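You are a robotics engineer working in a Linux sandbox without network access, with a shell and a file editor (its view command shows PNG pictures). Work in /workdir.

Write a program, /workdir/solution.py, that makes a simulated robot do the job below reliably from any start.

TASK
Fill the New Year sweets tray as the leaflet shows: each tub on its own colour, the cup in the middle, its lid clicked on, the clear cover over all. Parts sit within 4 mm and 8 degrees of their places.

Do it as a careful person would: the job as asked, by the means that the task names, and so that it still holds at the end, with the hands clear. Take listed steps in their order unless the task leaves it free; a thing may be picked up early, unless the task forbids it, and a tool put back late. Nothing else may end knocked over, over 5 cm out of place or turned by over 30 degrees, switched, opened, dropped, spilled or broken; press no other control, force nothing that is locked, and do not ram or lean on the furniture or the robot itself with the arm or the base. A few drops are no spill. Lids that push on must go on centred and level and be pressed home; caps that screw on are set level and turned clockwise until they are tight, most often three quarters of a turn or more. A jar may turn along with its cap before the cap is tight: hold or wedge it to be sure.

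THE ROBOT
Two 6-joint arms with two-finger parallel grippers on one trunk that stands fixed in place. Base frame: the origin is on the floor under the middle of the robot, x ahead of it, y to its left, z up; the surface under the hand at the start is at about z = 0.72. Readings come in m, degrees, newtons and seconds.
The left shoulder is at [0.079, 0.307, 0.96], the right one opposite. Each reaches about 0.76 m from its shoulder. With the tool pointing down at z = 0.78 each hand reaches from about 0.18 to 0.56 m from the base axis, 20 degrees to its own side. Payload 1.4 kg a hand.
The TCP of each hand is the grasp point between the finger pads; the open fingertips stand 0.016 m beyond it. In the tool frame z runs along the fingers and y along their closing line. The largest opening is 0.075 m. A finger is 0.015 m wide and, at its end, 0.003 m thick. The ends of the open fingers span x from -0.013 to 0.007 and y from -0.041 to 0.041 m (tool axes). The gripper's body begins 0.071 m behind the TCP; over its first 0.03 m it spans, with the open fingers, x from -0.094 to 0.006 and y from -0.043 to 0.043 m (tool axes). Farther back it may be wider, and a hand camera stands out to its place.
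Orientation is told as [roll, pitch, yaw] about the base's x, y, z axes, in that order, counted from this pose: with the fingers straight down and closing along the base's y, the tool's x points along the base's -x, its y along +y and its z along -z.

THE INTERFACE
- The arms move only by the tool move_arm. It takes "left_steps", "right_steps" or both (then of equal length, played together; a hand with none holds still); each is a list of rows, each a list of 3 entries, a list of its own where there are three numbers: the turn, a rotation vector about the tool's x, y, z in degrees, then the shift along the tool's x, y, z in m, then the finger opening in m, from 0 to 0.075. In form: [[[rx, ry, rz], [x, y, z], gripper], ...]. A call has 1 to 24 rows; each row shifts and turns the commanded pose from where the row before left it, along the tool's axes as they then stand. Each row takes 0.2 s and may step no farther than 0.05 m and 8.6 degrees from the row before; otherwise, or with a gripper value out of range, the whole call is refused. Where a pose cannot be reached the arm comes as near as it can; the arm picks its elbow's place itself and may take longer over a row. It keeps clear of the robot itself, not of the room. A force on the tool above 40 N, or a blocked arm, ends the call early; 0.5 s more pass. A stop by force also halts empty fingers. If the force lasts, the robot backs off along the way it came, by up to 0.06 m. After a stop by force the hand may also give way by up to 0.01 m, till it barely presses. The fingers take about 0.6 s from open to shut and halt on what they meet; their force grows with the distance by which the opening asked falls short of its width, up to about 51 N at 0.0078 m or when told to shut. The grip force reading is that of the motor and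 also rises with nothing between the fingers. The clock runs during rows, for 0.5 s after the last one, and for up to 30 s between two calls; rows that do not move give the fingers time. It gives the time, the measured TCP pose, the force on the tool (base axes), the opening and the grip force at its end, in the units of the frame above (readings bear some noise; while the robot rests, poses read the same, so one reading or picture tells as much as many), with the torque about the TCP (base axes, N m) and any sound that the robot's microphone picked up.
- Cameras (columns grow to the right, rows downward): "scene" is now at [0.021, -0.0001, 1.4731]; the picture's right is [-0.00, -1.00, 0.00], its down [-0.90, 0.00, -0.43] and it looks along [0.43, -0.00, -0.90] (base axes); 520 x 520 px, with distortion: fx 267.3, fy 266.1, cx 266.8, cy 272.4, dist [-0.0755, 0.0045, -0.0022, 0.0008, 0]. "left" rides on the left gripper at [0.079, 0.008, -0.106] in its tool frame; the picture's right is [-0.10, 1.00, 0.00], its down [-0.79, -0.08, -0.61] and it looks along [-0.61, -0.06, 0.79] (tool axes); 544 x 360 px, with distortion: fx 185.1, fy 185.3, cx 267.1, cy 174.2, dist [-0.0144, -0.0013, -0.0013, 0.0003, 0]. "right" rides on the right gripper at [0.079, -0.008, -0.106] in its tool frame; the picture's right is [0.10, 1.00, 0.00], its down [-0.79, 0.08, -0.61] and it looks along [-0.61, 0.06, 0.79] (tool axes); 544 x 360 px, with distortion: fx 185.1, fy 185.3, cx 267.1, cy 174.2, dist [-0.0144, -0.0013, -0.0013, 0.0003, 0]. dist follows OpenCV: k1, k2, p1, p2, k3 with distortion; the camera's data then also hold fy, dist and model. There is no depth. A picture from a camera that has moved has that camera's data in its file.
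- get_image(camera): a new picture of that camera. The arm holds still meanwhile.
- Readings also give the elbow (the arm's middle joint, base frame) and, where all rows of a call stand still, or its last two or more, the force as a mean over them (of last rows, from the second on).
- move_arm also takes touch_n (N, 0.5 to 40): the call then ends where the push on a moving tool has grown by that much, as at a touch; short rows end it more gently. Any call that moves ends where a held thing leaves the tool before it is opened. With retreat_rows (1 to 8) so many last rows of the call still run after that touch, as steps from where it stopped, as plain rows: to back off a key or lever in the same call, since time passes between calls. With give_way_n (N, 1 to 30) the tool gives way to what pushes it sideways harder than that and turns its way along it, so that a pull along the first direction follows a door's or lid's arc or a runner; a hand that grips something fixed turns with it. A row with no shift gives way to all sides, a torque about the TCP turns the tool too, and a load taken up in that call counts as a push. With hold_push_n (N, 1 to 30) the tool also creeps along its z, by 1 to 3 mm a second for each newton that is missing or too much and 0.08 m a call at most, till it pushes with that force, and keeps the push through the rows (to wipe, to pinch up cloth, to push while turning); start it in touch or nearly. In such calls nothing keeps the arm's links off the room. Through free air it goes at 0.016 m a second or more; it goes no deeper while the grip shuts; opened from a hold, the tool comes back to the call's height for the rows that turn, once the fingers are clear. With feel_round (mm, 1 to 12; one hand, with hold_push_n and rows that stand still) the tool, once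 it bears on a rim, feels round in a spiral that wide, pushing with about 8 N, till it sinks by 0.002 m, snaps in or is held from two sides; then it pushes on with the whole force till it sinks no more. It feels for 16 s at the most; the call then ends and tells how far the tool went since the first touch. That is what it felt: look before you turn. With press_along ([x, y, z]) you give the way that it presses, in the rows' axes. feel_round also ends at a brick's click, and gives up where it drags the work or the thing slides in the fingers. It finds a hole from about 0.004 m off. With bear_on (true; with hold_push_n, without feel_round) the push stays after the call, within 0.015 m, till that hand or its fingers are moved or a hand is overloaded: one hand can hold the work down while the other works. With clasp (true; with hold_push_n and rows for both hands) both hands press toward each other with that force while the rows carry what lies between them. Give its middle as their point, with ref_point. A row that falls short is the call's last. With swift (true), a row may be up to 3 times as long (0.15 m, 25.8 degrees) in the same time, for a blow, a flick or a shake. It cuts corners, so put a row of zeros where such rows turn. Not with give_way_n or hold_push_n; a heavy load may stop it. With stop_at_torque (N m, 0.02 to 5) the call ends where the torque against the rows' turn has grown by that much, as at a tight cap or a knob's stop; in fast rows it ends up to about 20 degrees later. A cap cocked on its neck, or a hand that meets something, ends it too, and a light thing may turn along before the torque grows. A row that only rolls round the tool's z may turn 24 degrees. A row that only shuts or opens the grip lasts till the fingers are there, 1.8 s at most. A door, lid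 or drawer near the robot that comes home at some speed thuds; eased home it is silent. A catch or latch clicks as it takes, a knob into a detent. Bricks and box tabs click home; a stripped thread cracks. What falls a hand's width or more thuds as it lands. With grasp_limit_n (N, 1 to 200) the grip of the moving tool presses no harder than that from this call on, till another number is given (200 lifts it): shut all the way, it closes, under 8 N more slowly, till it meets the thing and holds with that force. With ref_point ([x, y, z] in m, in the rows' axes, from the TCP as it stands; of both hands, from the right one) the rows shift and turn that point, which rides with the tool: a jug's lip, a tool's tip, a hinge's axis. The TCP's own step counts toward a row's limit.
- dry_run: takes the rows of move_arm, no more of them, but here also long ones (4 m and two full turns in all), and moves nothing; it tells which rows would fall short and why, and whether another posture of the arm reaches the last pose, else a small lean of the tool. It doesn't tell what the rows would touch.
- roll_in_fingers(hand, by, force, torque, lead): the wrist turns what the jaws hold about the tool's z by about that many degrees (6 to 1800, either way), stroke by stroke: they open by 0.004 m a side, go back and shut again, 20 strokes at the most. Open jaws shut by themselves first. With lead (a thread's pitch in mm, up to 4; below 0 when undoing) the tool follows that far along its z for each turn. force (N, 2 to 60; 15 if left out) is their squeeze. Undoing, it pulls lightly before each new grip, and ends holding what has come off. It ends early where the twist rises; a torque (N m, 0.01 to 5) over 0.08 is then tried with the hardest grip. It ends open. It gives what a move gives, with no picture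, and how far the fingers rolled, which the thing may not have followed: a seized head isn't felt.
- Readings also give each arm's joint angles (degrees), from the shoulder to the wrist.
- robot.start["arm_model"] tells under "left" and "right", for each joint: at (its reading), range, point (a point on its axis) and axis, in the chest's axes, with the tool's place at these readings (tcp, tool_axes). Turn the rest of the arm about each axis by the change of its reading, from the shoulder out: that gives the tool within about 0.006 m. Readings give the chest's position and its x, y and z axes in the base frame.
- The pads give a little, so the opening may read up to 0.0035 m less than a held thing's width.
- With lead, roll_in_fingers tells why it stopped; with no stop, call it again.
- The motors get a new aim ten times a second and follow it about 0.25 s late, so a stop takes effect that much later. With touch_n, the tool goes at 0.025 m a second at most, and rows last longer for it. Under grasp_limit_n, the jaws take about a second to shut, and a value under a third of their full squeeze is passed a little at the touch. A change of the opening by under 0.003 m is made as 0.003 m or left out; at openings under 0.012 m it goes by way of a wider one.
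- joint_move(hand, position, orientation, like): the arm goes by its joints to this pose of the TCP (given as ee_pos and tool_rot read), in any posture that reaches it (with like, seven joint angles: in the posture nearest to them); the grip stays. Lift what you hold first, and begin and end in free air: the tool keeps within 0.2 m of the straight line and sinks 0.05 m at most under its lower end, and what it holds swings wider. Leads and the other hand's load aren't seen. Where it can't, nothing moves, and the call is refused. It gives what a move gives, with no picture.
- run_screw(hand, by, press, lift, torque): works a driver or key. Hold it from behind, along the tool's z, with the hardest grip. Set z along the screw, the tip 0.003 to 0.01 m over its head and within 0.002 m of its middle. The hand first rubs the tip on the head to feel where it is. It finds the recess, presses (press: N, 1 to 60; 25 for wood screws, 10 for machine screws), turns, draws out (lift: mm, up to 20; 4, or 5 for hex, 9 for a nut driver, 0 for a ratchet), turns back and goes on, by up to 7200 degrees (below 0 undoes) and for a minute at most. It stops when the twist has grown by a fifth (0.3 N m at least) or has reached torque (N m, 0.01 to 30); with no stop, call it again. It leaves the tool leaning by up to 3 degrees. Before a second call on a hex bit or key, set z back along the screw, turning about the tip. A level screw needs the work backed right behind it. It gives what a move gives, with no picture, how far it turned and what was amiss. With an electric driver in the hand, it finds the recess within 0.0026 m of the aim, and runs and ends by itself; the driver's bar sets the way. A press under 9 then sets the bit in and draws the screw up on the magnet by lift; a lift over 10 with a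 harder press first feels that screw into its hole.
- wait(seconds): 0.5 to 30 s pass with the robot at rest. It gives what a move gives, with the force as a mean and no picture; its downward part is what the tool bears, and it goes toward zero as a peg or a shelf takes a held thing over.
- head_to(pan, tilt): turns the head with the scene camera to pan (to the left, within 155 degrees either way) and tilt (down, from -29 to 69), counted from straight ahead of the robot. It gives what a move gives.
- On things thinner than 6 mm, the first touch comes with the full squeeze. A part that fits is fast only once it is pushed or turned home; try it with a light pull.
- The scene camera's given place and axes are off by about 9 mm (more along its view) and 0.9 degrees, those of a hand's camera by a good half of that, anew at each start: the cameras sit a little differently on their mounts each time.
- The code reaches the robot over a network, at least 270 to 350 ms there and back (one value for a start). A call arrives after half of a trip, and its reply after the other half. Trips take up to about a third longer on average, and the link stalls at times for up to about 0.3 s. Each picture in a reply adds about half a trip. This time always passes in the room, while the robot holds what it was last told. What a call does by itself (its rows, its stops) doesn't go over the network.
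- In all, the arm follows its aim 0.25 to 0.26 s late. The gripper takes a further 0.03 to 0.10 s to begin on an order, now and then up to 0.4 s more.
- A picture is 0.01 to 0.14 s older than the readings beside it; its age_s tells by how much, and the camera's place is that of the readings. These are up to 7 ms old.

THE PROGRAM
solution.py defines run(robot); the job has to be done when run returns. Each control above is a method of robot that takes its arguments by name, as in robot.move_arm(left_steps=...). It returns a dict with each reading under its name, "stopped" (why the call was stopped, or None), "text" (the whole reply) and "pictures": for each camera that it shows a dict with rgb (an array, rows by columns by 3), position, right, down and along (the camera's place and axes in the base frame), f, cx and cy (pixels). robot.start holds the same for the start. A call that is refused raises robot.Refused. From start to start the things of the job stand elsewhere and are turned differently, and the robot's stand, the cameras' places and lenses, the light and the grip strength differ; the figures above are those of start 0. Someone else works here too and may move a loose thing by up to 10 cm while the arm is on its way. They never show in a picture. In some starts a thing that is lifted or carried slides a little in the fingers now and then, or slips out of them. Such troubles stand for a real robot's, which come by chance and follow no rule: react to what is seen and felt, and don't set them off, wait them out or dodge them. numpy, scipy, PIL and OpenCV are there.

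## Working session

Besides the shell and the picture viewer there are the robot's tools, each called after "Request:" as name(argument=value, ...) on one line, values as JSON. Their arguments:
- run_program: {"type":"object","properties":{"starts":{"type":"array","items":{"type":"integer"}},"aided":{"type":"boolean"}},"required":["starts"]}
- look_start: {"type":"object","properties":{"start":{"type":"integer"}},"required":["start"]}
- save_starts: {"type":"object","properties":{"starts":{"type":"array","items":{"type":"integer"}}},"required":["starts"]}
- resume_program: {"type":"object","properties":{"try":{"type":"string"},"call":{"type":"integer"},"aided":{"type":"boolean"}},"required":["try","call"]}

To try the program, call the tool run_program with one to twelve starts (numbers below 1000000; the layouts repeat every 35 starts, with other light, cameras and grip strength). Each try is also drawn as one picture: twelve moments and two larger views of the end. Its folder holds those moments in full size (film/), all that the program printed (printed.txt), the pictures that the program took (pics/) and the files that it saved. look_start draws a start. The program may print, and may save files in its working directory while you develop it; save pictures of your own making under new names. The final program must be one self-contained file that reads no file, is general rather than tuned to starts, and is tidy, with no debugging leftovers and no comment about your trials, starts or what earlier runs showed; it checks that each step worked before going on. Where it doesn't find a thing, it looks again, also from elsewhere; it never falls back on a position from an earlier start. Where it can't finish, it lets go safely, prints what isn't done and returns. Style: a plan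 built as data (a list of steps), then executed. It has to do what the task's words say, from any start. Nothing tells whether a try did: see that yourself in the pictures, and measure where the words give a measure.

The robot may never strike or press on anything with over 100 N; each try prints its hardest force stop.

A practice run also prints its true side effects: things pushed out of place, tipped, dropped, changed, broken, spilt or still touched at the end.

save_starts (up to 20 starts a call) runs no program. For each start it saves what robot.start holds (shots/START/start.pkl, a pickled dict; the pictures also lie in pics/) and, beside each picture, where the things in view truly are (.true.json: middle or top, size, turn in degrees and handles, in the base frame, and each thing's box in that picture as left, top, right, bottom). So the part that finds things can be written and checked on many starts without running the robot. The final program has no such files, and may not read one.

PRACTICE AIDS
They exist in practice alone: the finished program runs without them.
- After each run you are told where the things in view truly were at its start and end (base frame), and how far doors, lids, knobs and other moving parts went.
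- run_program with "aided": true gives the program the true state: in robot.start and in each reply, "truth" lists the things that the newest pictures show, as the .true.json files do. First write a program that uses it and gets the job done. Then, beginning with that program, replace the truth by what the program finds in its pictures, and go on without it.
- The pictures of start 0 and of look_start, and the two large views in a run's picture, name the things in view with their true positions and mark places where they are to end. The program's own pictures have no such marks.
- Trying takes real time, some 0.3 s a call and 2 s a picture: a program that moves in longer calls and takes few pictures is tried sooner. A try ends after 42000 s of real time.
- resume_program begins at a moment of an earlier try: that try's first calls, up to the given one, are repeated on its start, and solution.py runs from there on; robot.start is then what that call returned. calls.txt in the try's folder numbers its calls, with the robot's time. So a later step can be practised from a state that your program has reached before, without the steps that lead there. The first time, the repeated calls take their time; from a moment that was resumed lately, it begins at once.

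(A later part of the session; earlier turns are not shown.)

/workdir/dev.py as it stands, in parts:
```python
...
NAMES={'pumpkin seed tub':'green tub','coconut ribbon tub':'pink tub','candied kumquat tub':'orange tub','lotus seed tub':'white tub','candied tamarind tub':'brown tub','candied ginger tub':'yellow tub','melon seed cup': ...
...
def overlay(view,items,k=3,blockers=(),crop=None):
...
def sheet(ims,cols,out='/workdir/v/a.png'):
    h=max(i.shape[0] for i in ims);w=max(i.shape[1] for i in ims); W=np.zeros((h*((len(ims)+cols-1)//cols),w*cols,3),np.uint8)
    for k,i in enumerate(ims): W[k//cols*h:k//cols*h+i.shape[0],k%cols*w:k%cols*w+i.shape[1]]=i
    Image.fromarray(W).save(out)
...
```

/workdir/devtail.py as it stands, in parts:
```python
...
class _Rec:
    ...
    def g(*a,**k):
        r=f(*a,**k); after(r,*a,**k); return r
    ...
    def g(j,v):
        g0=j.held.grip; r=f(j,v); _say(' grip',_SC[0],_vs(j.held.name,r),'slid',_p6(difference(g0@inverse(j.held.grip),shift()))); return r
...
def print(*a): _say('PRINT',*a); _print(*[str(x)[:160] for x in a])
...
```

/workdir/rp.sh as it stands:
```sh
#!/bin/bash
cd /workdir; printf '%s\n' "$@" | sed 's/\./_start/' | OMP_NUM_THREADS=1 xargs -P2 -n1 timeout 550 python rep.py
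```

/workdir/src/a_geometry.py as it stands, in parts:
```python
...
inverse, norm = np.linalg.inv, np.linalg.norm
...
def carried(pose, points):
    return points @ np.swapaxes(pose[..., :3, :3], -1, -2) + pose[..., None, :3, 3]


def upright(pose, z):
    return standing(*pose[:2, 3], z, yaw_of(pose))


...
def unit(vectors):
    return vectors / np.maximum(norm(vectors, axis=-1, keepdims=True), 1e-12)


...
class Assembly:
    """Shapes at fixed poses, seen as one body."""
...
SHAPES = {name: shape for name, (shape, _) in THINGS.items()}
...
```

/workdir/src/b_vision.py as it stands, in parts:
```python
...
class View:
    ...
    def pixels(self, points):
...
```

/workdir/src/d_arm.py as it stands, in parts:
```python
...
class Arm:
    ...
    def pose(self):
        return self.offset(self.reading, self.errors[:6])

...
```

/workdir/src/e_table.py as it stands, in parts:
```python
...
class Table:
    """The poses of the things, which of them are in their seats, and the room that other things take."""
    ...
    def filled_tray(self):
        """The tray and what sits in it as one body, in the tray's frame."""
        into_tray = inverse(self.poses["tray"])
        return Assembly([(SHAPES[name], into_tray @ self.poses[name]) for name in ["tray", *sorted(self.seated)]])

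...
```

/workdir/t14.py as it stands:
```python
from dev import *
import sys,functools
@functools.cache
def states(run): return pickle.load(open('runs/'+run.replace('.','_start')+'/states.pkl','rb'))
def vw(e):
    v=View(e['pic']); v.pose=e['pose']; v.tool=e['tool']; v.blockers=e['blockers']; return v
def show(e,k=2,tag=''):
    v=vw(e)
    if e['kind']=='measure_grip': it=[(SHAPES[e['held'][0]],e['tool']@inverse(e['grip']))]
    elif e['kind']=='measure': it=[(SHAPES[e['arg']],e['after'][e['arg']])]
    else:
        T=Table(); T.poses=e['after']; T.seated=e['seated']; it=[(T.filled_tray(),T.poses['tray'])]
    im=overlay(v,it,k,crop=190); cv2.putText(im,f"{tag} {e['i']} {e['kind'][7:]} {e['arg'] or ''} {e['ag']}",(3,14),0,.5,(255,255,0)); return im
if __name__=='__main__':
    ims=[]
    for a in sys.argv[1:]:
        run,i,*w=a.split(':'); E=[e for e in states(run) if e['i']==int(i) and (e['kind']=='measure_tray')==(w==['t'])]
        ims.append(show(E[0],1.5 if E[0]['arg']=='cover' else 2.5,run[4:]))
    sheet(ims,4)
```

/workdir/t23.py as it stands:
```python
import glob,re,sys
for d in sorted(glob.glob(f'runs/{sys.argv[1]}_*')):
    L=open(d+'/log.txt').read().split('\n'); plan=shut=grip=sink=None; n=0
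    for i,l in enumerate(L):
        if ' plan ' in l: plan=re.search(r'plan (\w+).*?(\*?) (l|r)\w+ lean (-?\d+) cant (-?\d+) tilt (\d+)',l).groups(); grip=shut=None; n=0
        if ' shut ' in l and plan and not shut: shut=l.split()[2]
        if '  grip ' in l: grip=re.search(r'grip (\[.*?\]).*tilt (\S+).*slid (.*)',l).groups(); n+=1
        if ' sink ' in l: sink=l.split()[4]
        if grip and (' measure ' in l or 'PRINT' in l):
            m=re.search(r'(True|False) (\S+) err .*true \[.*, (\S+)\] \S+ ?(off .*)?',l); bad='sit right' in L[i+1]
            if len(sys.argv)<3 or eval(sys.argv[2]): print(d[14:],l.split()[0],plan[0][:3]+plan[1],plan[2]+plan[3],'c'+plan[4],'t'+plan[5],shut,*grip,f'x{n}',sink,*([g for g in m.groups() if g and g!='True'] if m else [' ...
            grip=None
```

```bash
cd /workdir && python t23.py 014 | cut -c1-150 | head -100
```

```text
0 [101] gre l35 c-7 t0 0.054 [0.39, 0.41] 1.4/6 [-0.4, 0.6, -0.4, 0.9, -1.2, 0.3] x1 -0.5, 0.79 0.744 off [0.1, 0.2, 0.5, -0.7, 0.3, -0.3] 
0 [142] pin* r-10 c-0 t0 0.0525 [0.56, 0.67] 0.3/0 [-0.1, 0.1, 0.1, -0.6, 0.1, 0.1] x1 0.7, 0.95 0.737 
0 [177] pin r50 c-0 t0 0.0525 [0.41, 0.45] 0.4/1 [-0.7, 1.2, -0.4, -0.5, -0.0, -0.2] x1 1.9, False 0.53 0.744 off [-3.2, -1.6, -1.9, -0.2, 0.3, -0.5] 
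0 [299] pin r50 c4 t0 0.0528 [0.21, 0.36] 2.4/4 [0.0, -11.1, 4.0, -1.1, -2.0, 0.4] x1 2.2, False 0.34 0.744 off [-2.2, -6.0, -0.6, -0.1, -0.3, -1.1] 
13 [110] gre* r10 c-7 t0 0.0535 [0.78, 0.94] 5.5/7 [-2.2, 1.4, -4.3, 1.1, 5.5, 0.1] x1 0.4, 0.92 0.737 
13 [148] gre l40 c0 t8 0.0518 [0.7, 0.71] 8.1/8 [0.1, -1.0, -0.6, -1.6, -0.0, -1.1] x1 0.6, 0.78 0.744 off [-1.2, 1.7, 1.1, -0.7, 0.0, -0.3] 
13 [189] pin* r5 c-0 t0 0.0524 [0.92, 0.92] 0.8/1 [0.3, 0.1, 0.1, 1.1, -0.0, -0.1] x1 0.9, 0.99 0.737 
13 [253] pin r40 c0 t0 0.0524 [0.55, 0.63] 2.4/1 [0.0, 1.7, -0.0, 2.1, 0.1, 0.5] x2 0.5, 0.8 0.744 off [-0.7, -0.6, 1.6, 0.0, 0.1, -0.5] 
13 [293] ora r20 c-0 t0 0.0524 [0.59, 0.58] 1.2/1 [0.3, 0.3, -0.2, 0.9, -0.2, -0.4] x1 0.8, 0.96 0.744 off [-0.4, 0.4, 1.2, 0.3, 0.3, 0.2] 
13 [336] whi r30 c0 t0 0.0524 [0.7, 0.69] 1.4/0 [0.0, 1.0, -0.4, 0.6, 0.4, -0.3] x1 0.9, 0.82 0.744 off [-0.0, -0.6, 1.3, 0.5, 0.2, 0.2] 
13 [368] bro* r10 c-0 t0 0.0524 [0.93, 0.93] 0.6/1 [0.5, 0.4, -0.2, 0.6, -0.4, -0.5] x1 0.3, 0.98 0.737 
13 [410] bro r20 c0 t0 0.0524 [0.84, 0.84] 0.9/1 [-0.4, -1.3, -0.3, -0.7, -0.2, -0.3] x1 0.9, 0.98 0.744 off [0.1, -1.0, 1.6, -0.4, 0.2, -1.3] 
16 [128] gre* r0 c0 t0 0.0524 [0.79, 0.78] 1.1/0 [0.2, -1.2, 0.0, -0.8, -0.8, -0.1] x1 1.0, 1.0 0.737 
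16 [173] gre l35 c-0 t0 0.0526 [0.66, 0.65] 1.4/1 [-0.1, -0.6, -0.0, -1.3, -0.1, -0.7] x1 -0.2, 0.81 0.744 off [-0.1, 0.8, 1.0, -0.6, 0.2, -0.0] 
16 [213] pin* r5 c0 t0 0.0526 [0.81, 0.84] 1.3/2 [0.0, 0.3, -0.8, 1.0, -0.7, -0.7] x1 0.6, 0.78 0.737 
16 [236] pin r50 c-0 t0 0.0526 [0.56, 0.56] 1.1/1 [0.5, 0.2, 0.0, 0.6, -0.7, -0.5] x1 0.1, - 
16 [349] pin r50 c0 t4 0.0522 [0.46, 0.46] 3.7/4 [0.0, 0.4, -0.0, 0.0, 0.1, -0.1] x4 6.6, False 0.45 0.744 off [-1.7, -0.2, 0.1, 0.1, -0.0, -0.0] 
2 [102] gre l35 c-0 t0 0.0525 [0.53, 0.52] 3.0/1 [-0.1, -0.1, -0.1, -2.4, -0.2, -0.0] x1 0.3, 0.77 0.744 off [-0.5, 1.3, 1.0, -0.5, 0.6, 0.9] 
2 [143] pin* l10 c0 t0 0.0525 [0.69, 0.69] 1.1/2 [-0.0, -1.0, 0.3, -1.1, -0.0, -0.2] x1 2.6, 0.82 0.737 
2 [214] pin r50 c-0 t0 0.0525 [0.65, 0.65] 0.5/1 [0.2, 0.4, 0.0, 0.2, 0.0, -0.5] x3 6.9, 0.69 0.744 off [0.2, -0.3, 1.8, -0.5, -0.6, 0.4] 
2 [249] ora* r-10 c0 t0 0.0525 [0.78, 0.78] 0.7/0 [-0.3, 0.6, 0.3, -0.3, 0.3, -0.2] x1 -0.3, 0.99 0.737 
2 [295] ora l15 c-0 t0 0.0523 [0.51, 0.5] 2.3/1 [0.7, 0.6, 0.2, 1.6, -0.8, -0.4] x1 1.6, 0.92 0.744 off [-0.1, -0.2, 2.8, 0.3, -1.0, -0.1] 
23 [112] gre* r5 c-0 t0 0.0524 [0.91, 0.91] 0.6/1 [0.4, 0.6, 0.4, 0.6, -0.4, 0.3] x1 4.5, 0.97 0.737 
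23 [148] gre l35 c0 t0 0.0524 [0.62, 0.61] 1.5/1 [0.3, -0.8, 0.2, -1.8, 0.1, -0.4] x1 0.4, 0.82 0.744 off [-0.3, -0.2, 0.4, -0.7, 0.1, -0.2] 
23 [194] pin r20 c-0 t4 0.0524 [0.56, 0.56] 5.1/5 [0.5, 1.5, 0.1, 1.4, -0.4, 0.7] x1 0.9, 0.9 0.744 off [-0.7, 1.1, 0.1, 1.0, -0.1, -0.0] 
23 [234] ora r10 c-0 t0 0.0524 [0.51, 0.56] 3.2/2 [0.6, 0.7, 0.5, 1.6, -0.8, 1.0] x1 1.7, 0.94 0.744 off [-0.9, -0.5, 1.2, -0.2, 1.0, -0.0] 
23 [293] whi r5 c0 t0 0.0524 [0.83, 0.83] 0.6/1 [-0.1, 0.3, -0.2, -0.2, -0.3, 0.1] x1 2.0, 0.97 0.744 off [0.3, 1.2, 3.4, -0.1, -0.4, 0.3] BAD
23 [340] whi r15 c0 t0 0.052 [0.56, 0.56] 0.4/1 [0.4, 1.6, 0.3, 0.4, -0.4, -0.2] x1 1.9, 0.88 0.744 off [0.2, -0.3, 1.7, 0.2, -0.5, 0.2] 
23 [387] bro r25 c0 t0 0.0524 [0.72, 0.72] 1.6/1 [-0.1, -1.0, 0.4, -1.4, -0.4, -0.2] x1 1.1, 0.92 0.744 off [-0.1, -0.9, 2.5, -0.5, -0.6, -0.2] 
23 [495] yel r20 c0 t0 0.0524 [0.47, 0.5] 1.9/0 [-0.1, 0.1, 0.4, -1.1, -0.5, -0.7] x1 2.1, 1.0 0.744 off [-0.4, -0.3, 1.8, 0.5, -0.2, 0.1] 
23 [533] cup r25 c-0 t0 0.0538 [0.66, 0.66] 1.9/1 [0.1, -0.2, 0.4, 1.1, 0.0, 0.0] x1 1.0, 0.82 0.75 off [0.0, -0.6, 1.7, 0.1, -0.2, -0.1] 
23 [574] cov* l5 c0 t0 0.0241 [0.79, 0.77] 1.4/2 [0.0, 0.5, 0.3, 1.8, 0.2, 0.0] x1 1.0, False 0.51 0.759 
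23 [616] lid l50 c-0 t0 0.0556 [0.54, 0.83] 2.8/1 [-0.5, 10.6, -3.6, -4.3, 0.0, 0.0] x1 0.8, 0.88 0.775 off [2.6, -2.3, 2.2, 3.4, -7.4, -0.2] BAD
3 [101] gre l35 c-0 t0 0.0525 [0.57, 0.57] 2.6/0 [0.2, 0.8, 0.4, -2.3, 0.0, -0.1] x1 0.6, 0.72 0.744 off [-0.4, 1.3, 1.0, -0.8, 0.6, 0.5] 
3 [133] pin l40 c-0 t4 0.0525 [0.67, 0.67] 4.4/4 [-0.4, -0.0, 0.1, 1.6, 0.1, 0.6] x1 4.6, 0.67 0.744 off [-0.8, -2.1, 0.9, -0.1, -0.3, 0.5] 
3 [173] ora* r20 c-0 t0 0.0525 [0.92, 0.95] 0.5/1 [-0.3, -0.3, -0.5, -0.7, 0.0, 0.1] x1 0.3, 0.92 0.737 
3 [215] ora l10 c-0 t0 0.0525 [0.53, 0.62] 3.4/1 [0.7, 0.6, 0.3, 2.6, -0.7, -0.2] x1 0.9, 0.97 0.744 off [-0.7, -0.8, 1.7, -0.0, -0.1, -0.2] 
3 [259] whi r20 c-0 t0 0.0525 [0.8, 0.82] 0.7/1 [-0.0, -1.5, -0.0, -1.0, -0.0, -0.2] x1 1.6, 0.94 0.744 off [0.3, -1.1, 1.8, -0.5, -0.5, -0.9] 
3 [312] bro r20 c7 t0 0.0536 [0.56, 0.86] 6.3/8 [-2.7, -4.8, -3.3, -1.6, 6.3, -1.1] x1 0.8, 0.92 0.744 off [0.1, -0.4, 1.7, 0.3, -0.5, 0.0] 
3 [356] yel l10 c0 t0 0.0525 [0.44, 0.62] 4.8/1 [-1.1, 7.2, -1.3, 5.5, 2.4, 0.6] x1 3.2, 0.97 0.751 off [-1.1, -7.2, 9.7, -8.5, 4.4, -0.7] BAD
3 [395] yel l10 c-5 t0 0.0525 [0.54, 0.56] 3.0/1 [0.3, -0.8, 0.3, -1.8, 0.3, -0.5] x1 3.0, 0.98 0.744 off [-0.5, -0.5, 2.3, 0.2, 0.1, -0.1] 
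3 [442] cup l5 c0 t0 0.0534 [0.69, 0.7] 1.3/1 [-0.0, 0.8, -0.3, 0.5, 0.1, 0.0] x1 1.0, 0.87 0.75 off [-0.0, -0.4, 2.1, -0.2, -0.7, -0.1] 
3 [473] lid l-10 c0 t0 0.0563 [0.52, 0.57] 1.1/1 [-0.7, 0.4, 0.1, 0.5, -0.2, -0.0] x1 -0.4, 0.94 0.774 off [0.6, -0.0, -0.9, 0.6, 1.2, 0.2] 
3 [534] cov l5 c-0 t0 0.0244 [0.65, 0.68] 0.9/1 [-0.3, 0.2, 0.6, 0.9, -0.2, -0.0] x1 2.2, 0.57 0.766 off [1.4, 1.6, -1.8, 2.8, -1.7, -0.1] 
4 [95] gre* r-10 c0 t0 0.0525 [0.8, 0.8] 1.4/1 [0.4, -0.6, 0.1, -0.4, -0.5, -0.1] x1 -0.1, 1.0 0.737 
5 [102] gre r5 c-0 t12 0.0525 [0.89, 0.9] 11.8/11 [0.1, -0.2, -0.0, 0.8, -0.1, 0.3] x1 -0.0, 0.96 0.744 off [-0.9, -1.7, 3.2, 0.1, 0.9, 0.7] BAD
5 [166] gre l35 c-0 t0 0.0525 [0.65, 0.65] 0.3/2 [0.0, -0.0, -0.2, 0.2, 0.2, 0.3] x2 0.5, 0.79 0.744 off [-0.3, 0.9, 1.3, -0.5, 0.5, -0.2] 
5 [220] pin r35 c-0 t0 0.0525 [0.53, 0.53] 1.0/2 [0.3, 1.0, 0.1, 1.4, -0.4, -0.1] x2 0.4, 0.85 0.744 off [0.2, -1.7, 1.6, -0.1, 0.0, -0.0] 
5 [256] ora* r10 c0 t0 0.0525 [0.86, 0.9] 2.0/3 [-0.4, 0.2, -1.0, 2.0, 0.1, -0.1] x1 3.9, 0.92 0.737 
5 [292] ora r15 c-0 t0 0.0525 [0.55, 0.57] 1.4/1 [0.4, 1.8, 0.7, 0.6, -0.2, -0.2] x1 0.2, 0.9 0.744 off [-0.1, -0.7, 1.8, 0.4, 0.5, 0.8] 
5 [340] whi r-20 c0 t0 0.0525 [0.77, 0.77] 0.9/1 [-0.1, 0.8, 0.5, -0.4, 0.0, 0.3] x1 1.6, 0.94 0.744 off [0.6, -1.4, 1.9, -1.9, -1.6, -1.3] 
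5 [368] bro r20 c14 t0 0.056 [0.16, 0.43] 0.9/15 [-1.3, -9.3, -11.3, 0.1, 0.9, -1.0] x1 0.1, - 
6 [98] gre* r0 c0 t0 0.0515 [0.81, 0.81] 1.0/0 [0.5, -0.5, 0.3, -0.3, -0.8, 0.1] x1 0.9, 0.95 0.737 
6 [136] gre l35 c-0 t0 0.0515 [0.63, 0.63] 1.7/0 [0.2, -1.0, 0.6, -1.4, 0.1, -0.5] x1 0.8, 0.85 0.744 off [-0.4, -0.2, 0.3, -0.6, 0.2, -0.0] 
6 [283] pin r35 c0 t0 0.0522 [0.47, 0.49] 0.6/1 [-0.0, 0.3, 0.0, 0.5, -0.2, -0.0] x4 0.6, 0.76 0.744 off [0.4, -1.6, 0.7, -0.1, 0.3, -0.5] 
6 [323] ora* r5 c-7 t0 0.0536 [0.45, 0.73] 4.4/7 [1.5, -4.3, -6.7, -2.8, -3.0, -0.3] x1 0.1, 0.91 0.737 
6 [367] ora r10 c-0 t0 0.0522 [0.51, 0.5] 2.3/1 [0.1, 1.6, 0.3, 1.4, -0.4, 0.3] x1 1.0, 0.88 0.744 off [-0.4, -2.1, 3.2, -1.7, 1.5, 0.0] BAD
6 [409] ora r10 c1 t0 0.0517 [0.44, 0.48] 1.6/3 [-0.0, 1.3, 0.4, 0.9, -0.4, -0.1] x1 2.8, 0.85 0.744 off [-0.3, -2.3, 3.0, -1.5, 1.9, 0.4] 
6 [460] whi r10 c0 t0 0.0522 [0.83, 0.84] 0.4/2 [0.1, 0.3, -0.3, -0.3, -0.4, -0.2] x1 3.5, 0.94 0.744 off [0.4, 1.2, 5.8, 0.9, -1.1, -0.0] BAD
6 [497] whi r15 c0 t0 0.0515 [0.68, 0.68] 0.5/1 [0.1, 0.8, -0.1, 0.3, -0.5, 0.2] x1 0.4, 0.84 0.744 off [0.3, -1.4, 3.8, 0.0, -0.7, -0.3] BAD
6 [533] whi r10 c-0 t0 0.0522 [0.82, 0.83] 1.4/2 [0.2, 0.1, -0.6, -0.6, -0.2, -0.5] x1 2.5, 0.95 0.744 off [-0.0, 0.4, 5.2, 0.4, -1.1, -0.9] BAD
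6 [577] whi r-20 c3 t0 0.0529 [0.72, 0.71] 3.5/6 [-0.5, 1.4, 0.1, 3.4, 1.4, 0.5] x1 0.7, 0.91 0.744 off [2.0, -2.5, 1.3, -4.0, -2.6, -0.9] BAD
6 [625] whi r15 c0 t0 0.0515 [0.69, 0.71] 0.9/1 [-0.2, -0.2, -0.6, -0.3, -0.2, -0.1] x1 1.9, 0.84 0.744 off [0.4, -1.5, 3.8, 0.1, -1.1, -0.4] BAD
6 [666] whi l40 c0 t0 0.0522 [0.61, 0.6] 1.8/1 [-0.5, 0.9, 0.3, 1.3, 0.0, 0.0] x1 0.3, 0.77 0.744 off [0.6, -0.8, 1.3, 0.8, -0.8, -1.0] 
6 [714] bro r5 c7 t0 0.0534 [0.63, 0.85] 5.3/8 [-1.8, -4.4, -5.2, -1.3, 4.4, -0.3] x1 0.7, 0.93 0.744 off [-0.2, 0.3, 4.3, -0.1, -1.2, -1.1] BAD
6 [759] bro l5 c-0 t0 0.0524 [0.91, 0.91] 0.4/0 [0.5, -1.1, 0.1, 0.1, -0.2, 0.2] x1 0.8, 0.99 0.744 off [-0.4, -1.9, 1.4, -0.2, 0.4, -0.3] 
6 [822] yel r20 c0 t0 0.0517 [0.53, 0.57] 1.7/0 [0.6, -0.7, -0.1, -1.3, -0.6, 0.4] x2 0.5, 0.83 0.744 off [-2.9, -5.6, 2.7, -5.9, 3.7, -3.2] BAD
6 [860] yel l15 c-4 t0 0.0534 [0.43, 0.57] 7.6/8 [0.7, 1.6, -6.5, 8.5, -0.6, 1.6] x1 -0.4, 0.94 0.744 off [-0.0, -1.1, 0.7, 0.5, 0.6, -1.4] 
6 [896] cup r10 c0 t0 0.0536 [0.52, 0.61] 1.1/1 [-0.1, 0.1, 0.4, 0.4, -0.2, -0.0] x1 0.4, 0.86 0.75 off [-1.1, 1.6, 2.4, -0.3, -0.5, 0.1] 
6 [950] lid l20 c-0 t0 0.0564 [0.81, 0.8] 4.2/2 [-0.3, -0.3, 0.2, 2.8, 0.0, 0.0] x1 -0.2, 0.84 0.774 off [-2.3, -0.6, 2.7, 1.1, 1.6, -0.1] 
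7 [104] gre* r25 c-7 t0 0.0536 [0.42, 0.76] 5.1/6 [2.9, -3.3, -4.6, -1.8, -4.5, -1.8] x1 0.4, 0.91 0.737 
7 [143] gre l35 c-0 t0 0.0524 [0.61, 0.64] 2.5/1 [-0.0, 0.9, -0.1, -2.0, 0.2, -0.1] x1 0.7, 0.84 0.744 off [-0.3, 1.0, 1.0, -0.6, 0.5, 0.5] 
7 [190] pin r40 c0 t0 0.0524 [0.63, 0.64] 1.2/0 [-0.7, 1.6, 0.4, 0.8, 0.2, 0.7] x1 0.9, 0.76 0.744 off [-0.1, -0.2, 0.7, 0.5, -0.2, -0.4] 
7 [233] ora r5 c-0 t0 0.0524 [0.53, 0.77] 1.5/1 [-0.9, 2.3, -7.6, -0.5, 1.4, 1.5] x1 0.9, 0.98 0.744 off [-0.9, -0.6, 1.3, 0.4, 1.8, -0.1] 
7 [279] whi r10 c0 t0 0.0524 [0.32, 0.92] 0.9/0 [0.7, 4.0, -5.4, -1.1, -0.3, -0.1] x1 2.2, 1.0 0.744 off [-0.1, -1.1, 2.0, -0.5, 0.1, -0.0] 
7 [337] bro r10 c0 t0 0.0524 [0.88, 0.88] 1.5/1 [0.8, -0.8, 0.0, -1.1, -0.2, -0.7] x1 2.2, 0.95 0.744 off [-0.2, 0.1, 2.2, -0.5, -0.1, 0.5] 
7 [376] yel* r20 c20 t0 0.0568 [0.13, 0.36] 0.7/20 [-0.1, -7.0, -16.0, 0.0, 0.5, -0.1] x1 4.6, 0.82 0.737 
7 [493] yel l10 c0 t0 0.0524 [0.47, 0.57] 2.9/39 [0.1, -0.2, 0.6, -2.6, -0.0, -0.3] x5 10.6, - 
7 [582] yel l35 c0 t0 0.0524 [0.56, 0.59] 0.8/1 [-0.1, -0.7, -0.2, -0.4, -0.9, 0.1] x1 0.9, 0.84 0.744 off [-0.7, 1.3, 0.8, 0.4, 0.3, -0.4] 
7 [614] cup l20 c-0 t0 0.0528 [0.66, 0.66] 1.6/0 [-0.2, 0.7, 0.1, 0.8, 0.3, 0.0] x1 0.9, 0.95 0.75 off [-1.2, -0.7, 2.5, 0.7, 0.6, 0.2] 
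7 [661] lid l15 c0 t0 0.0559 [0.79, 0.79] 2.9/1 [-0.0, 0.4, 0.4, 3.0, -0.2, -0.0] x1 1.4, 1.0 0.774 off [1.3, 0.5, -1.3, 0.3, 1.4, -0.0] 
8 [112] gre* r15 c0 t0 0.0524 [0.63, 0.81] 1.5/1 [0.7, -4.2, -0.2, -1.7, -0.3, -1.0] x1 2.5, 0.97 0.737 
8 [150] gre l40 c0 t12 0.0524 [0.65, 0.65] 12.1/12 [-0.3, -1.5, 0.0, -0.9, -0.1, -1.2] x1 2.9, 0.77 0.744 off [-0.2, 1.9, 1.1, -0.4, -0.2, -1.1] 
8 [187] pin r45 c-0 t0 0.0524 [0.57, 0.59] 0.9/1 [-0.5, 1.9, 0.9, 0.2, -0.3, 0.1] x1 1.1, 0.58 0.744 off [-0.0, 2.1, 1.5, 2.5, -0.5, 0.4] 
8 [225] ora* r30 c-0 t0 0.0524 [0.86, 0.87] 0.6/1 [0.2, -1.3, 0.4, -0.7, -0.2, -0.5] x1 0.4, 0.91 0.737 
8 [266] ora r20 c-0 t0 0.0524 [0.54, 0.62] 1.6/0 [-0.1, 1.6, 0.5, 1.0, -0.4, -0.1] x1 1.5, 0.96 0.744 off [-1.0, 0.5, 0.9, 1.0, -0.2, 0.4] 
8 [311] whi r10 c7 t0 0.0539 [0.4, 0.55] 4.5/7 [1.2, 4.2, -4.7, 3.2, -3.2, 1.2] x1 0.8, 0.92 0.744 off [-0.5, -0.7, 0.9, 0.4, 0.8, -0.1] 
8 [350] bro r10 c0 t0 0.0521 [0.9, 0.9] 0.9/1 [0.4, -1.3, 0.2, -0.4, -0.1, -0.2] x1 1.3, 0.98 0.744 off [0.2, -0.9, 1.8, -0.6, 0.3, -0.6] 
8 [382] yel* r20 c7 t0 0.0539 [0.42, 0.87] 6.3/8 [2.0, 4.9, -4.6, 2.1, -5.6, 0.6] x1 0.6, 0.91 0.737 
8 [421] yel l35 c-0 t0 0.0524 [0.57, 0.61] 0.4/1 [0.1, -1.2, -0.6, -0.5, 0.5, 0.8] x1 0.9, 0.81 0.744 off [-0.6, -2.8, 2.3, -3.4, 1.4, -3.1] 
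8 [459] cup r30 c0 t0 0.0536 [0.66, 0.72] 1.9/0 [-0.3, 0.9, 1.3, 1.3, -0.2, -0.0] x1 1.0, 0.97 0.75 off [-2.1, 0.2, 2.1, 0.3, -0.1, 0.0] 
9 [107] gre r5 c-0 t12 0.0526 [0.89, 0.89] 12.6/12 [0.1, 1.1, -0.3, 0.7, -0.7, 0.7] x1 0.8, 0.95 0.744 off [-1.1, -1.8, 4.0, -0.8, 0.7, -0.7] BAD
9 [148] gre l35 c0 t4 0.0526 [0.69, 0.69] 5.0/4 [0.2, -0.4, -0.8, -1.0, -0.6, -0.1] x1 -0.0, 0.85 0.744 off [-1.3, 0.8, 0.5, -0.5, -0.1, 0.4] 
9 [191] pin r40 c-0 t0 0.0523 [0.57, 0.58] 1.4/1 [-0.3, 1.4, -0.3, 0.9, 0.8, 0.3] x1 0.8, 0.67 0.744 off [-0.8, 3.6, 1.0, 3.8, 0.5, 0.6] BAD
```

```bash
cd /workdir && ls runs/*/states.pkl; ./rp.sh 014.2 014.3 014.4 014.5 014.9 014.16; ls runs/*/states.pkl | wc -l
```

```text
runs/010_start1/states.pkl
runs/011_start1/states.pkl
runs/014_start0/states.pkl
runs/014_start13/states.pkl
runs/014_start23/states.pkl
runs/014_start6/states.pkl
runs/014_start7/states.pkl
runs/014_start8/states.pkl
14
```

```bash
cd /workdir && cat > t25.py <<'EOF'
from t14 import *
import glob
def tr(e,n):
    for t in e['truth'] or []:
        if NAMES.get(t['name'])==n: return t
def cases():
    for d in sorted(glob.glob('runs/01[14]_*/states.pkl')):
        run=d.split('/')[1].replace('_start','.'); S=states(run); last=None
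        for a,b in zip(S,S[1:]):
            if a['kind']=='measure_grip' and b['kind']=='measure_tray' and a['i']==b['i'] and tr(a,a['held'][0]) and tr(a,'tray'):
                first=last is None or last[0]!=a['held'][0] or a['i']-last[1]>28; last=(a['held'][0],a['i'])
                yield run,a,b,first
def relerr(a,b,pose):
    n=a['held'][0]; c=carried(pose,np.array([[0,0,SHAPES[n].height/2]]))[0]
    T=b['after']['tray']; t=np.array(tr(a,'tray')['centre']); 
    e=(c-tr(a,n)['centre'])-(carried(T,np.array([[0,0,.0095]]))[0]-t)
    return e@pose[:3,:3]*1e3
if __name__=='__main__':
    R={}
    for run,a,b,first in cases():
        if not first: continue
        n=a['held'][0]; g=a['held'][1]; lean=np.degrees(np.arctan2(-g[2,0],-g[2,2])); s=np.sign(g[0,1])
        e0=relerr(a,b,a['tool']@inverse(g)); e1=relerr(a,b,a['tool']@inverse(a['grip']))
        R.setdefault(n[:3],[]).append(f"{run[4:]}:{a['i']} L{lean:.0f}{'+' if s>0 else '-'} {e0[0]:.1f},{e0[1]:.1f}>{e1[0]:.1f},{e1[1]:.1f}")
    for n in R: print(n,' | '.join(R[n]))
EOF
python t25.py
```

```text
gre 1:142 L25+ 0.1,0.3>0.1,-0.3 | 0:86 L35+ -0.3,0.9>-0.9,1.2 | 13:134 L40+ 0.4,2.6>0.4,2.0 | 16:155 L35+ -0.6,-1.0>-0.8,-1.2 | 2:85 L35+ 0.4,-0.3>0.2,0.3 | 23:133 L35+ -0.7,0.8>-0.4,0.4 | 3:87 L35+ -0.2,-3.0>0.0,-1.5 | 5:84 L5- -0.4,0.3>-0.3,-0.1 | 5:126 L35+ 0.4,2.1>0.7,1.3 | 6:119 L35+ 0.1,-0.4>0.3,-1.0 | 7:125 L35+ -0.6,-3.0>-0.6,-1.6 | 8:131 L40+ 0.9,1.8>0.6,0.6 | 9:90 L5- -0.4,-0.9>-0.5,0.0 | 9:135 L35+ -0.2,2.2>-0.1,2.1
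pin 1:224 L30- 0.9,-1.2>0.3,0.6 | 0:159 L50- 1.1,-3.3>0.4,-2.0 | 0:281 L50- -0.6,9.2>-1.2,-1.7 | 13:216 L40- -0.8,-1.1>-0.6,-0.1 | 16:236 L50- 0.2,-4.2>0.5,-4.1 | 16:283 L50- 0.8,-4.1>0.7,-4.4 | 2:166 L50- -0.6,-5.2>-1.2,-1.8 | 23:172 L20- -0.2,0.2>0.2,1.3 | 3:121 L40- 1.2,-3.7>0.8,-4.1 | 5:186 L35- -0.3,-2.7>-0.2,-0.6 | 6:209 L35- 0.9,-4.6>0.6,-3.3 | 7:168 L40- 1.0,-2.5>0.3,-1.2 | 8:169 L45- 0.1,-4.1>-0.5,-2.3 | 9:174 L40- -0.3,-0.5>-0.3,0.7
ora 1:318 L10- -0.8,2.0>-0.3,1.4 | 13:275 L20- -0.5,-0.1>-0.2,-0.1 | 2:276 L15- 0.2,0.4>0.7,0.6 | 23:213 L10- -0.7,0.7>-0.2,1.0 | 3:197 L10- 0.6,0.3>1.2,0.2 | 5:277 L15- -0.2,-1.0>0.1,0.6 | 6:348 L10- 0.3,-3.2>0.3,-1.9 | 6:390 L10- 0.6,-5.8>0.5,-4.6 | 7:216 L5- 1.1,-0.4>0.8,2.1 | 8:244 L20- 0.0,-2.0>-0.1,-0.7
whi 1:373 L45- 0.8,1.2>0.5,0.2 | 13:317 L30- -0.1,-1.9>0.1,-1.1 | 23:271 L5+ 0.8,0.2>0.6,0.5 | 23:319 L15- -0.7,-2.0>-0.4,-0.5 | 3:237 L20+ 0.7,1.2>0.7,-0.0 | 5:317 L-20+ -0.0,0.1>-0.2,1.0 | 6:438 L10+ 1.0,0.2>1.0,0.6 | 6:484 L15- 0.3,-3.5>0.3,-2.9 | 6:518 L10+ 0.9,-0.1>1.0,0.1 | 6:556 L-20+ 1.8,-1.4>1.6,-0.9 | 6:603 L15- 0.0,-3.8>-0.2,-3.9 | 6:647 L40- 1.2,-3.0>0.7,-2.5 | 7:259 L10+ -0.1,-4.3>0.5,-0.0 | 8:290 L10- -0.6,-2.3>-0.4,0.9
bro 1:409 L20+ 0.7,2.3>0.4,0.5 | 13:389 L20+ 0.7,2.8>0.3,1.7 | 23:370 L25+ 1.0,0.8>0.8,0.2 | 3:290 L20+ 1.6,3.0>0.8,-1.3 | 5:367 L20+ 1.0,3.1>0.2,-6.2 | 6:692 L5+ 1.3,2.7>0.8,-1.3 | 6:739 L5+ -0.6,0.6>-0.1,-0.6 | 7:317 L10+ -0.7,-1.2>0.0,-1.7 | 8:334 L10+ -0.3,1.6>0.1,0.5
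yel 1:491 L10+ 0.4,3.1>0.5,-0.1 | 23:470 L20+ 0.3,0.7>0.1,1.1 | 3:337 L10+ -1.1,-2.1>-1.4,3.3 | 3:376 L10+ -0.3,0.3>0.1,-0.0 | 6:783 L20+ -0.5,4.8>-0.2,-1.5 | 6:845 L15+ -1.3,-3.0>-0.9,-4.6 | 7:396 L10+ -0.8,0.1>-1.3,1.8 | 7:565 L35+ 1.3,-0.2>0.9,-0.8 | 8:406 L35+ 0.4,-0.1>0.6,-1.2
cup 1:527 L20- -1.0,-1.8>-0.9,-0.2 | 23:517 L25- 0.5,0.5>0.5,-0.1 | 3:420 L5- 0.6,-1.6>0.6,-1.0 | 6:882 L10- -0.1,-0.7>-0.3,-0.7 | 7:603 L20- -0.0,0.2>-0.1,0.6 | 8:446 L30- 0.0,0.8>-0.3,1.2
lid 1:564 L35- 0.4,-4.6>-1.0,1.5 | 23:600 L50- -0.4,-6.2>-0.9,5.1 | 3:461 L-10- 0.4,-0.6>-0.3,-0.3 | 6:928 L20- -0.3,-0.3>-0.6,-0.9 | 7:639 L15- -0.2,-0.5>-0.3,-0.5
cov 1:622 L5- -0.3,-3.4>-0.6,-3.8 | 3:520 L5- 1.0,-0.8>0.5,-1.2
```

```bash
cd /workdir && cat > t26.py <<'EOF'
from t25 import *
import sys
for run,a,b,first in cases():
    n=a['held'][0]
    if not first or n[:3] not in sys.argv[1:]: continue
    g=a['held'][1]; lean=np.degrees(np.arctan2(-g[2,0],-g[2,2])); s=np.sign(g[0,1])
    P0=a['tool']@inverse(g); P1=a['tool']@inverse(a['grip']); T=b['after']['tray']; R=upright(P1,0)[:3,:3]
    f=lambda P,h,t:(((carried(P,np.array([[0,0,h]]))[0]-t['centre'])@R)*1e3).round(1).tolist()
    h=SHAPES[n].height/2
    print(run[4:],a['i'],n[:3],f'L{lean:.0f}','exp',f(P0,h,tr(a,n)),'fit',f(P1,h,tr(a,n)),'tray',f(T,.009,tr(a,'tray')),'sight',(unit(P1[:3,3]-a['pose'][:3,3])@R).round(2).tolist(),tr(a,n).get('tilt'))
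EOF
python t26.py pin gre | tr -d ' ' | sed 's/exp/ exp/;s/fit/ fit/;s/tray/ tray/;s/sight/ s/'
```

```text
1142greL25 exp[-4.0,6.0,-1.6] fit[-3.9,5.5,0.1] tray[-4.0,5.7,0.2] s[-0.01,-0.8,-0.6]1
1224pinL30 exp[-4.4,-1.3,0.1] fit[-4.9,0.5,1.1] tray[-5.2,-0.1,0.8] s[-0.03,0.84,-0.54]1
086greL35 exp[8.4,11.3,0.6] fit[7.7,11.5,0.2] tray[8.6,10.3,-1.9] s[-0.08,-0.87,-0.48]6
0159pinL50 exp[-3.1,11.7,0.6] fit[-3.9,13.0,0.2] tray[-4.3,15.0,-2.3] s[-0.07,0.94,-0.32]1
0281pinL50 exp[-5.6,24.1,-3.1] fit[-6.2,13.2,0.8] tray[-5.0,14.9,-1.3] s[-0.07,0.95,-0.3]4
13134greL40 exp[13.3,12.9,2.0] fit[13.5,12.4,1.3] tray[13.2,10.4,0.3] s[0.01,-0.9,-0.43]8
13216pinL40 exp[-3.0,14.5,2.5] fit[-2.8,15.4,2.0] tray[-2.2,15.6,0.2] s[-0.03,0.9,-0.44]0
16155greL35 exp[-4.3,-8.8,1.9] fit[-4.4,-9.0,1.9] tray[-3.6,-7.8,0.5] s[-0.05,-0.85,-0.53]1
16236pinL50 exp[8.1,-7.9,2.6] fit[8.4,-7.8,2.7] tray[7.9,-3.6,0.6] s[-0.04,0.96,-0.28]1
16283pinL50 exp[8.6,-9.7,1.3] fit[8.5,-10.0,1.6] tray[7.9,-5.6,-0.4] s[-0.02,0.97,-0.26]5
285greL35 exp[7.6,-4.3,2.4] fit[7.4,-3.6,2.3] tray[7.2,-4.0,1.1] s[-0.06,-0.88,-0.48]1
2166pinL50 exp[9.5,0.0,4.7] fit[9.0,3.5,1.1] tray[10.2,5.3,-1.0] s[-0.08,0.94,-0.32]3
23133greL35 exp[2.4,0.8,0.4] fit[2.7,0.5,0.6] tray[3.1,0.0,-0.4] s[-0.01,-0.87,-0.49]1
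23172pinL20 exp[-0.0,5.5,2.7] fit[0.3,6.6,2.9] tray[0.2,5.4,1.2] s[0.03,0.75,-0.66]5
387greL35 exp[-3.1,-7.7,0.1] fit[-2.9,-6.2,0.5] tray[-2.9,-4.6,0.4] s[-0.05,-0.87,-0.49]0
3121pinL40 exp[2.4,-3.5,2.9] fit[2.0,-4.0,3.0] tray[1.5,0.2,-0.5] s[0.09,0.9,-0.42]4
584greL5 exp[-2.3,1.0,2.7] fit[-2.2,0.5,2.7] tray[-1.7,0.7,1.2] s[0.1,0.55,-0.83]11
5126greL35 exp[-4.5,0.4,1.6] fit[-4.2,-0.4,1.2] tray[-4.9,-1.7,-0.2] s[-0.07,-0.85,-0.52]1
5186pinL35 exp[-0.9,-4.0,0.6] fit[-0.8,-1.9,0.5] tray[-0.5,-1.3,-1.8] s[-0.06,0.87,-0.5]1
6119greL35 exp[-10.0,-7.6,0.6] fit[-9.8,-8.1,1.1] tray[-10.1,-7.1,0.1] s[-0.02,-0.87,-0.49]0
6209pinL35 exp[0.8,-17.2,0.7] fit[0.7,-15.8,0.6] tray[0.1,-12.5,-0.4] s[-0.05,0.85,-0.52]1
7125greL35 exp[-5.4,-5.7,0.4] fit[-5.4,-4.2,0.3] tray[-4.8,-2.6,-0.5] s[-0.08,-0.86,-0.5]1
7168pinL40 exp[1.7,-7.4,0.8] fit[1.1,-6.0,1.2] tray[0.8,-4.8,0.2] s[-0.03,0.9,-0.43]0
8131greL40 exp[-2.6,-2.6,2.2] fit[-2.9,-3.8,2.1] tray[-3.3,-4.4,0.8] s[0.06,-0.9,-0.44]12
8169pinL45 exp[1.0,-8.4,-0.0] fit[0.5,-6.6,0.8] tray[0.9,-4.3,-0.7] s[-0.08,0.93,-0.35]1
990greL5 exp[7.5,-4.4,4.0] fit[7.5,-3.5,3.7] tray[8.4,-3.5,1.6] s[0.09,0.56,-0.82]12
9135greL35 exp[4.9,-0.2,0.8] fit[5.0,-0.3,0.1] tray[5.2,-2.4,-1.0] s[0.01,-0.87,-0.49]4
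9174pinL40 exp[5.0,7.0,1.8] fit[5.0,8.1,1.5] tray[5.3,7.5,0.4] s[-0.09,0.9,-0.43]1
```

```bash
cd /workdir && cat > t27.py <<'EOF'
from t25 import *
import sys
ims=[]
for run,a,b,first in cases():
    if f"{run[4:]}:{a['i']}" not in sys.argv[1:]: continue
    v=vw(a); T=Table(); T.poses=b['after']; T.seated=b['seated']; sh=SHAPES[a['held'][0]]; P=a['tool']@inverse(a['grip'])
    sq=Assembly([(sh,np.diag([.97,1,1,1]))])
    im=overlay(v,[(T.filled_tray(),T.poses['tray']),(sq,P)],3)
    c=v.pixels(T.poses['tray'][:3,3])*3; y=int(np.clip(c[1]-260,0,1080-440)); x=int(np.clip(c[0]-450,0,1632-900))
    ims.append(im[y:y+440,x:x+900])
sheet(ims,2)
EOF
python t27.py 16:236 3:121 6:209 8:169
```

```text
(no output)
```

View /workdir/v/a.png

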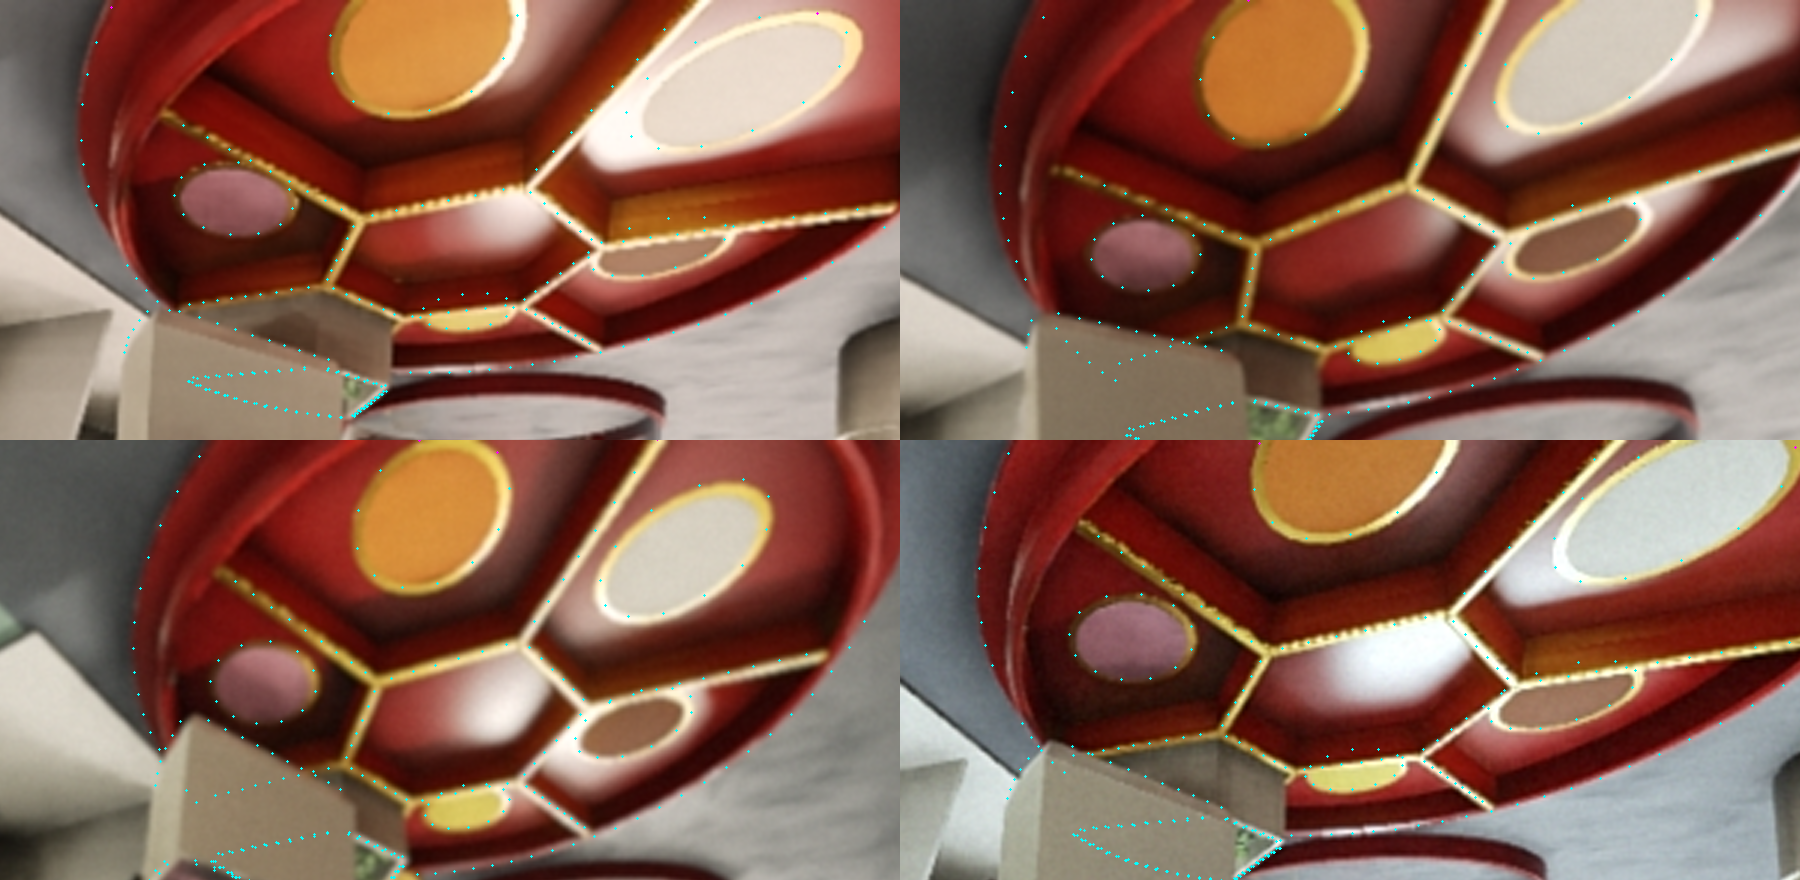

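```bash
cd /workdir && sed -i 's/c=v.pixels(T.poses\[.tray.\]\[:3,3\])\*3;.*/c=v.pixels(carried(P,np.array([[0,0,.02]]))[0])*K; y=int(np.clip(c[1]-200,0,360*K-400)); x=int(np.clip(c[0]-250,0,544*K-500))/; s/ims.append(im.*/ims.append(im[y:y+400,x:x+500])/; s/(sq,P)\],3)/(sq,P)],K)/; s/^ims=\[\]/ims=[];K=4/; s/sheet(ims,2)/sheet(ims,3)/; s/(T.filled_tray(),T.poses\[.tray.\]),//' t27.py && python t27.py 16:236 3:121 6:209 8:169 6:390 7:396
```

```text
(no output)
```

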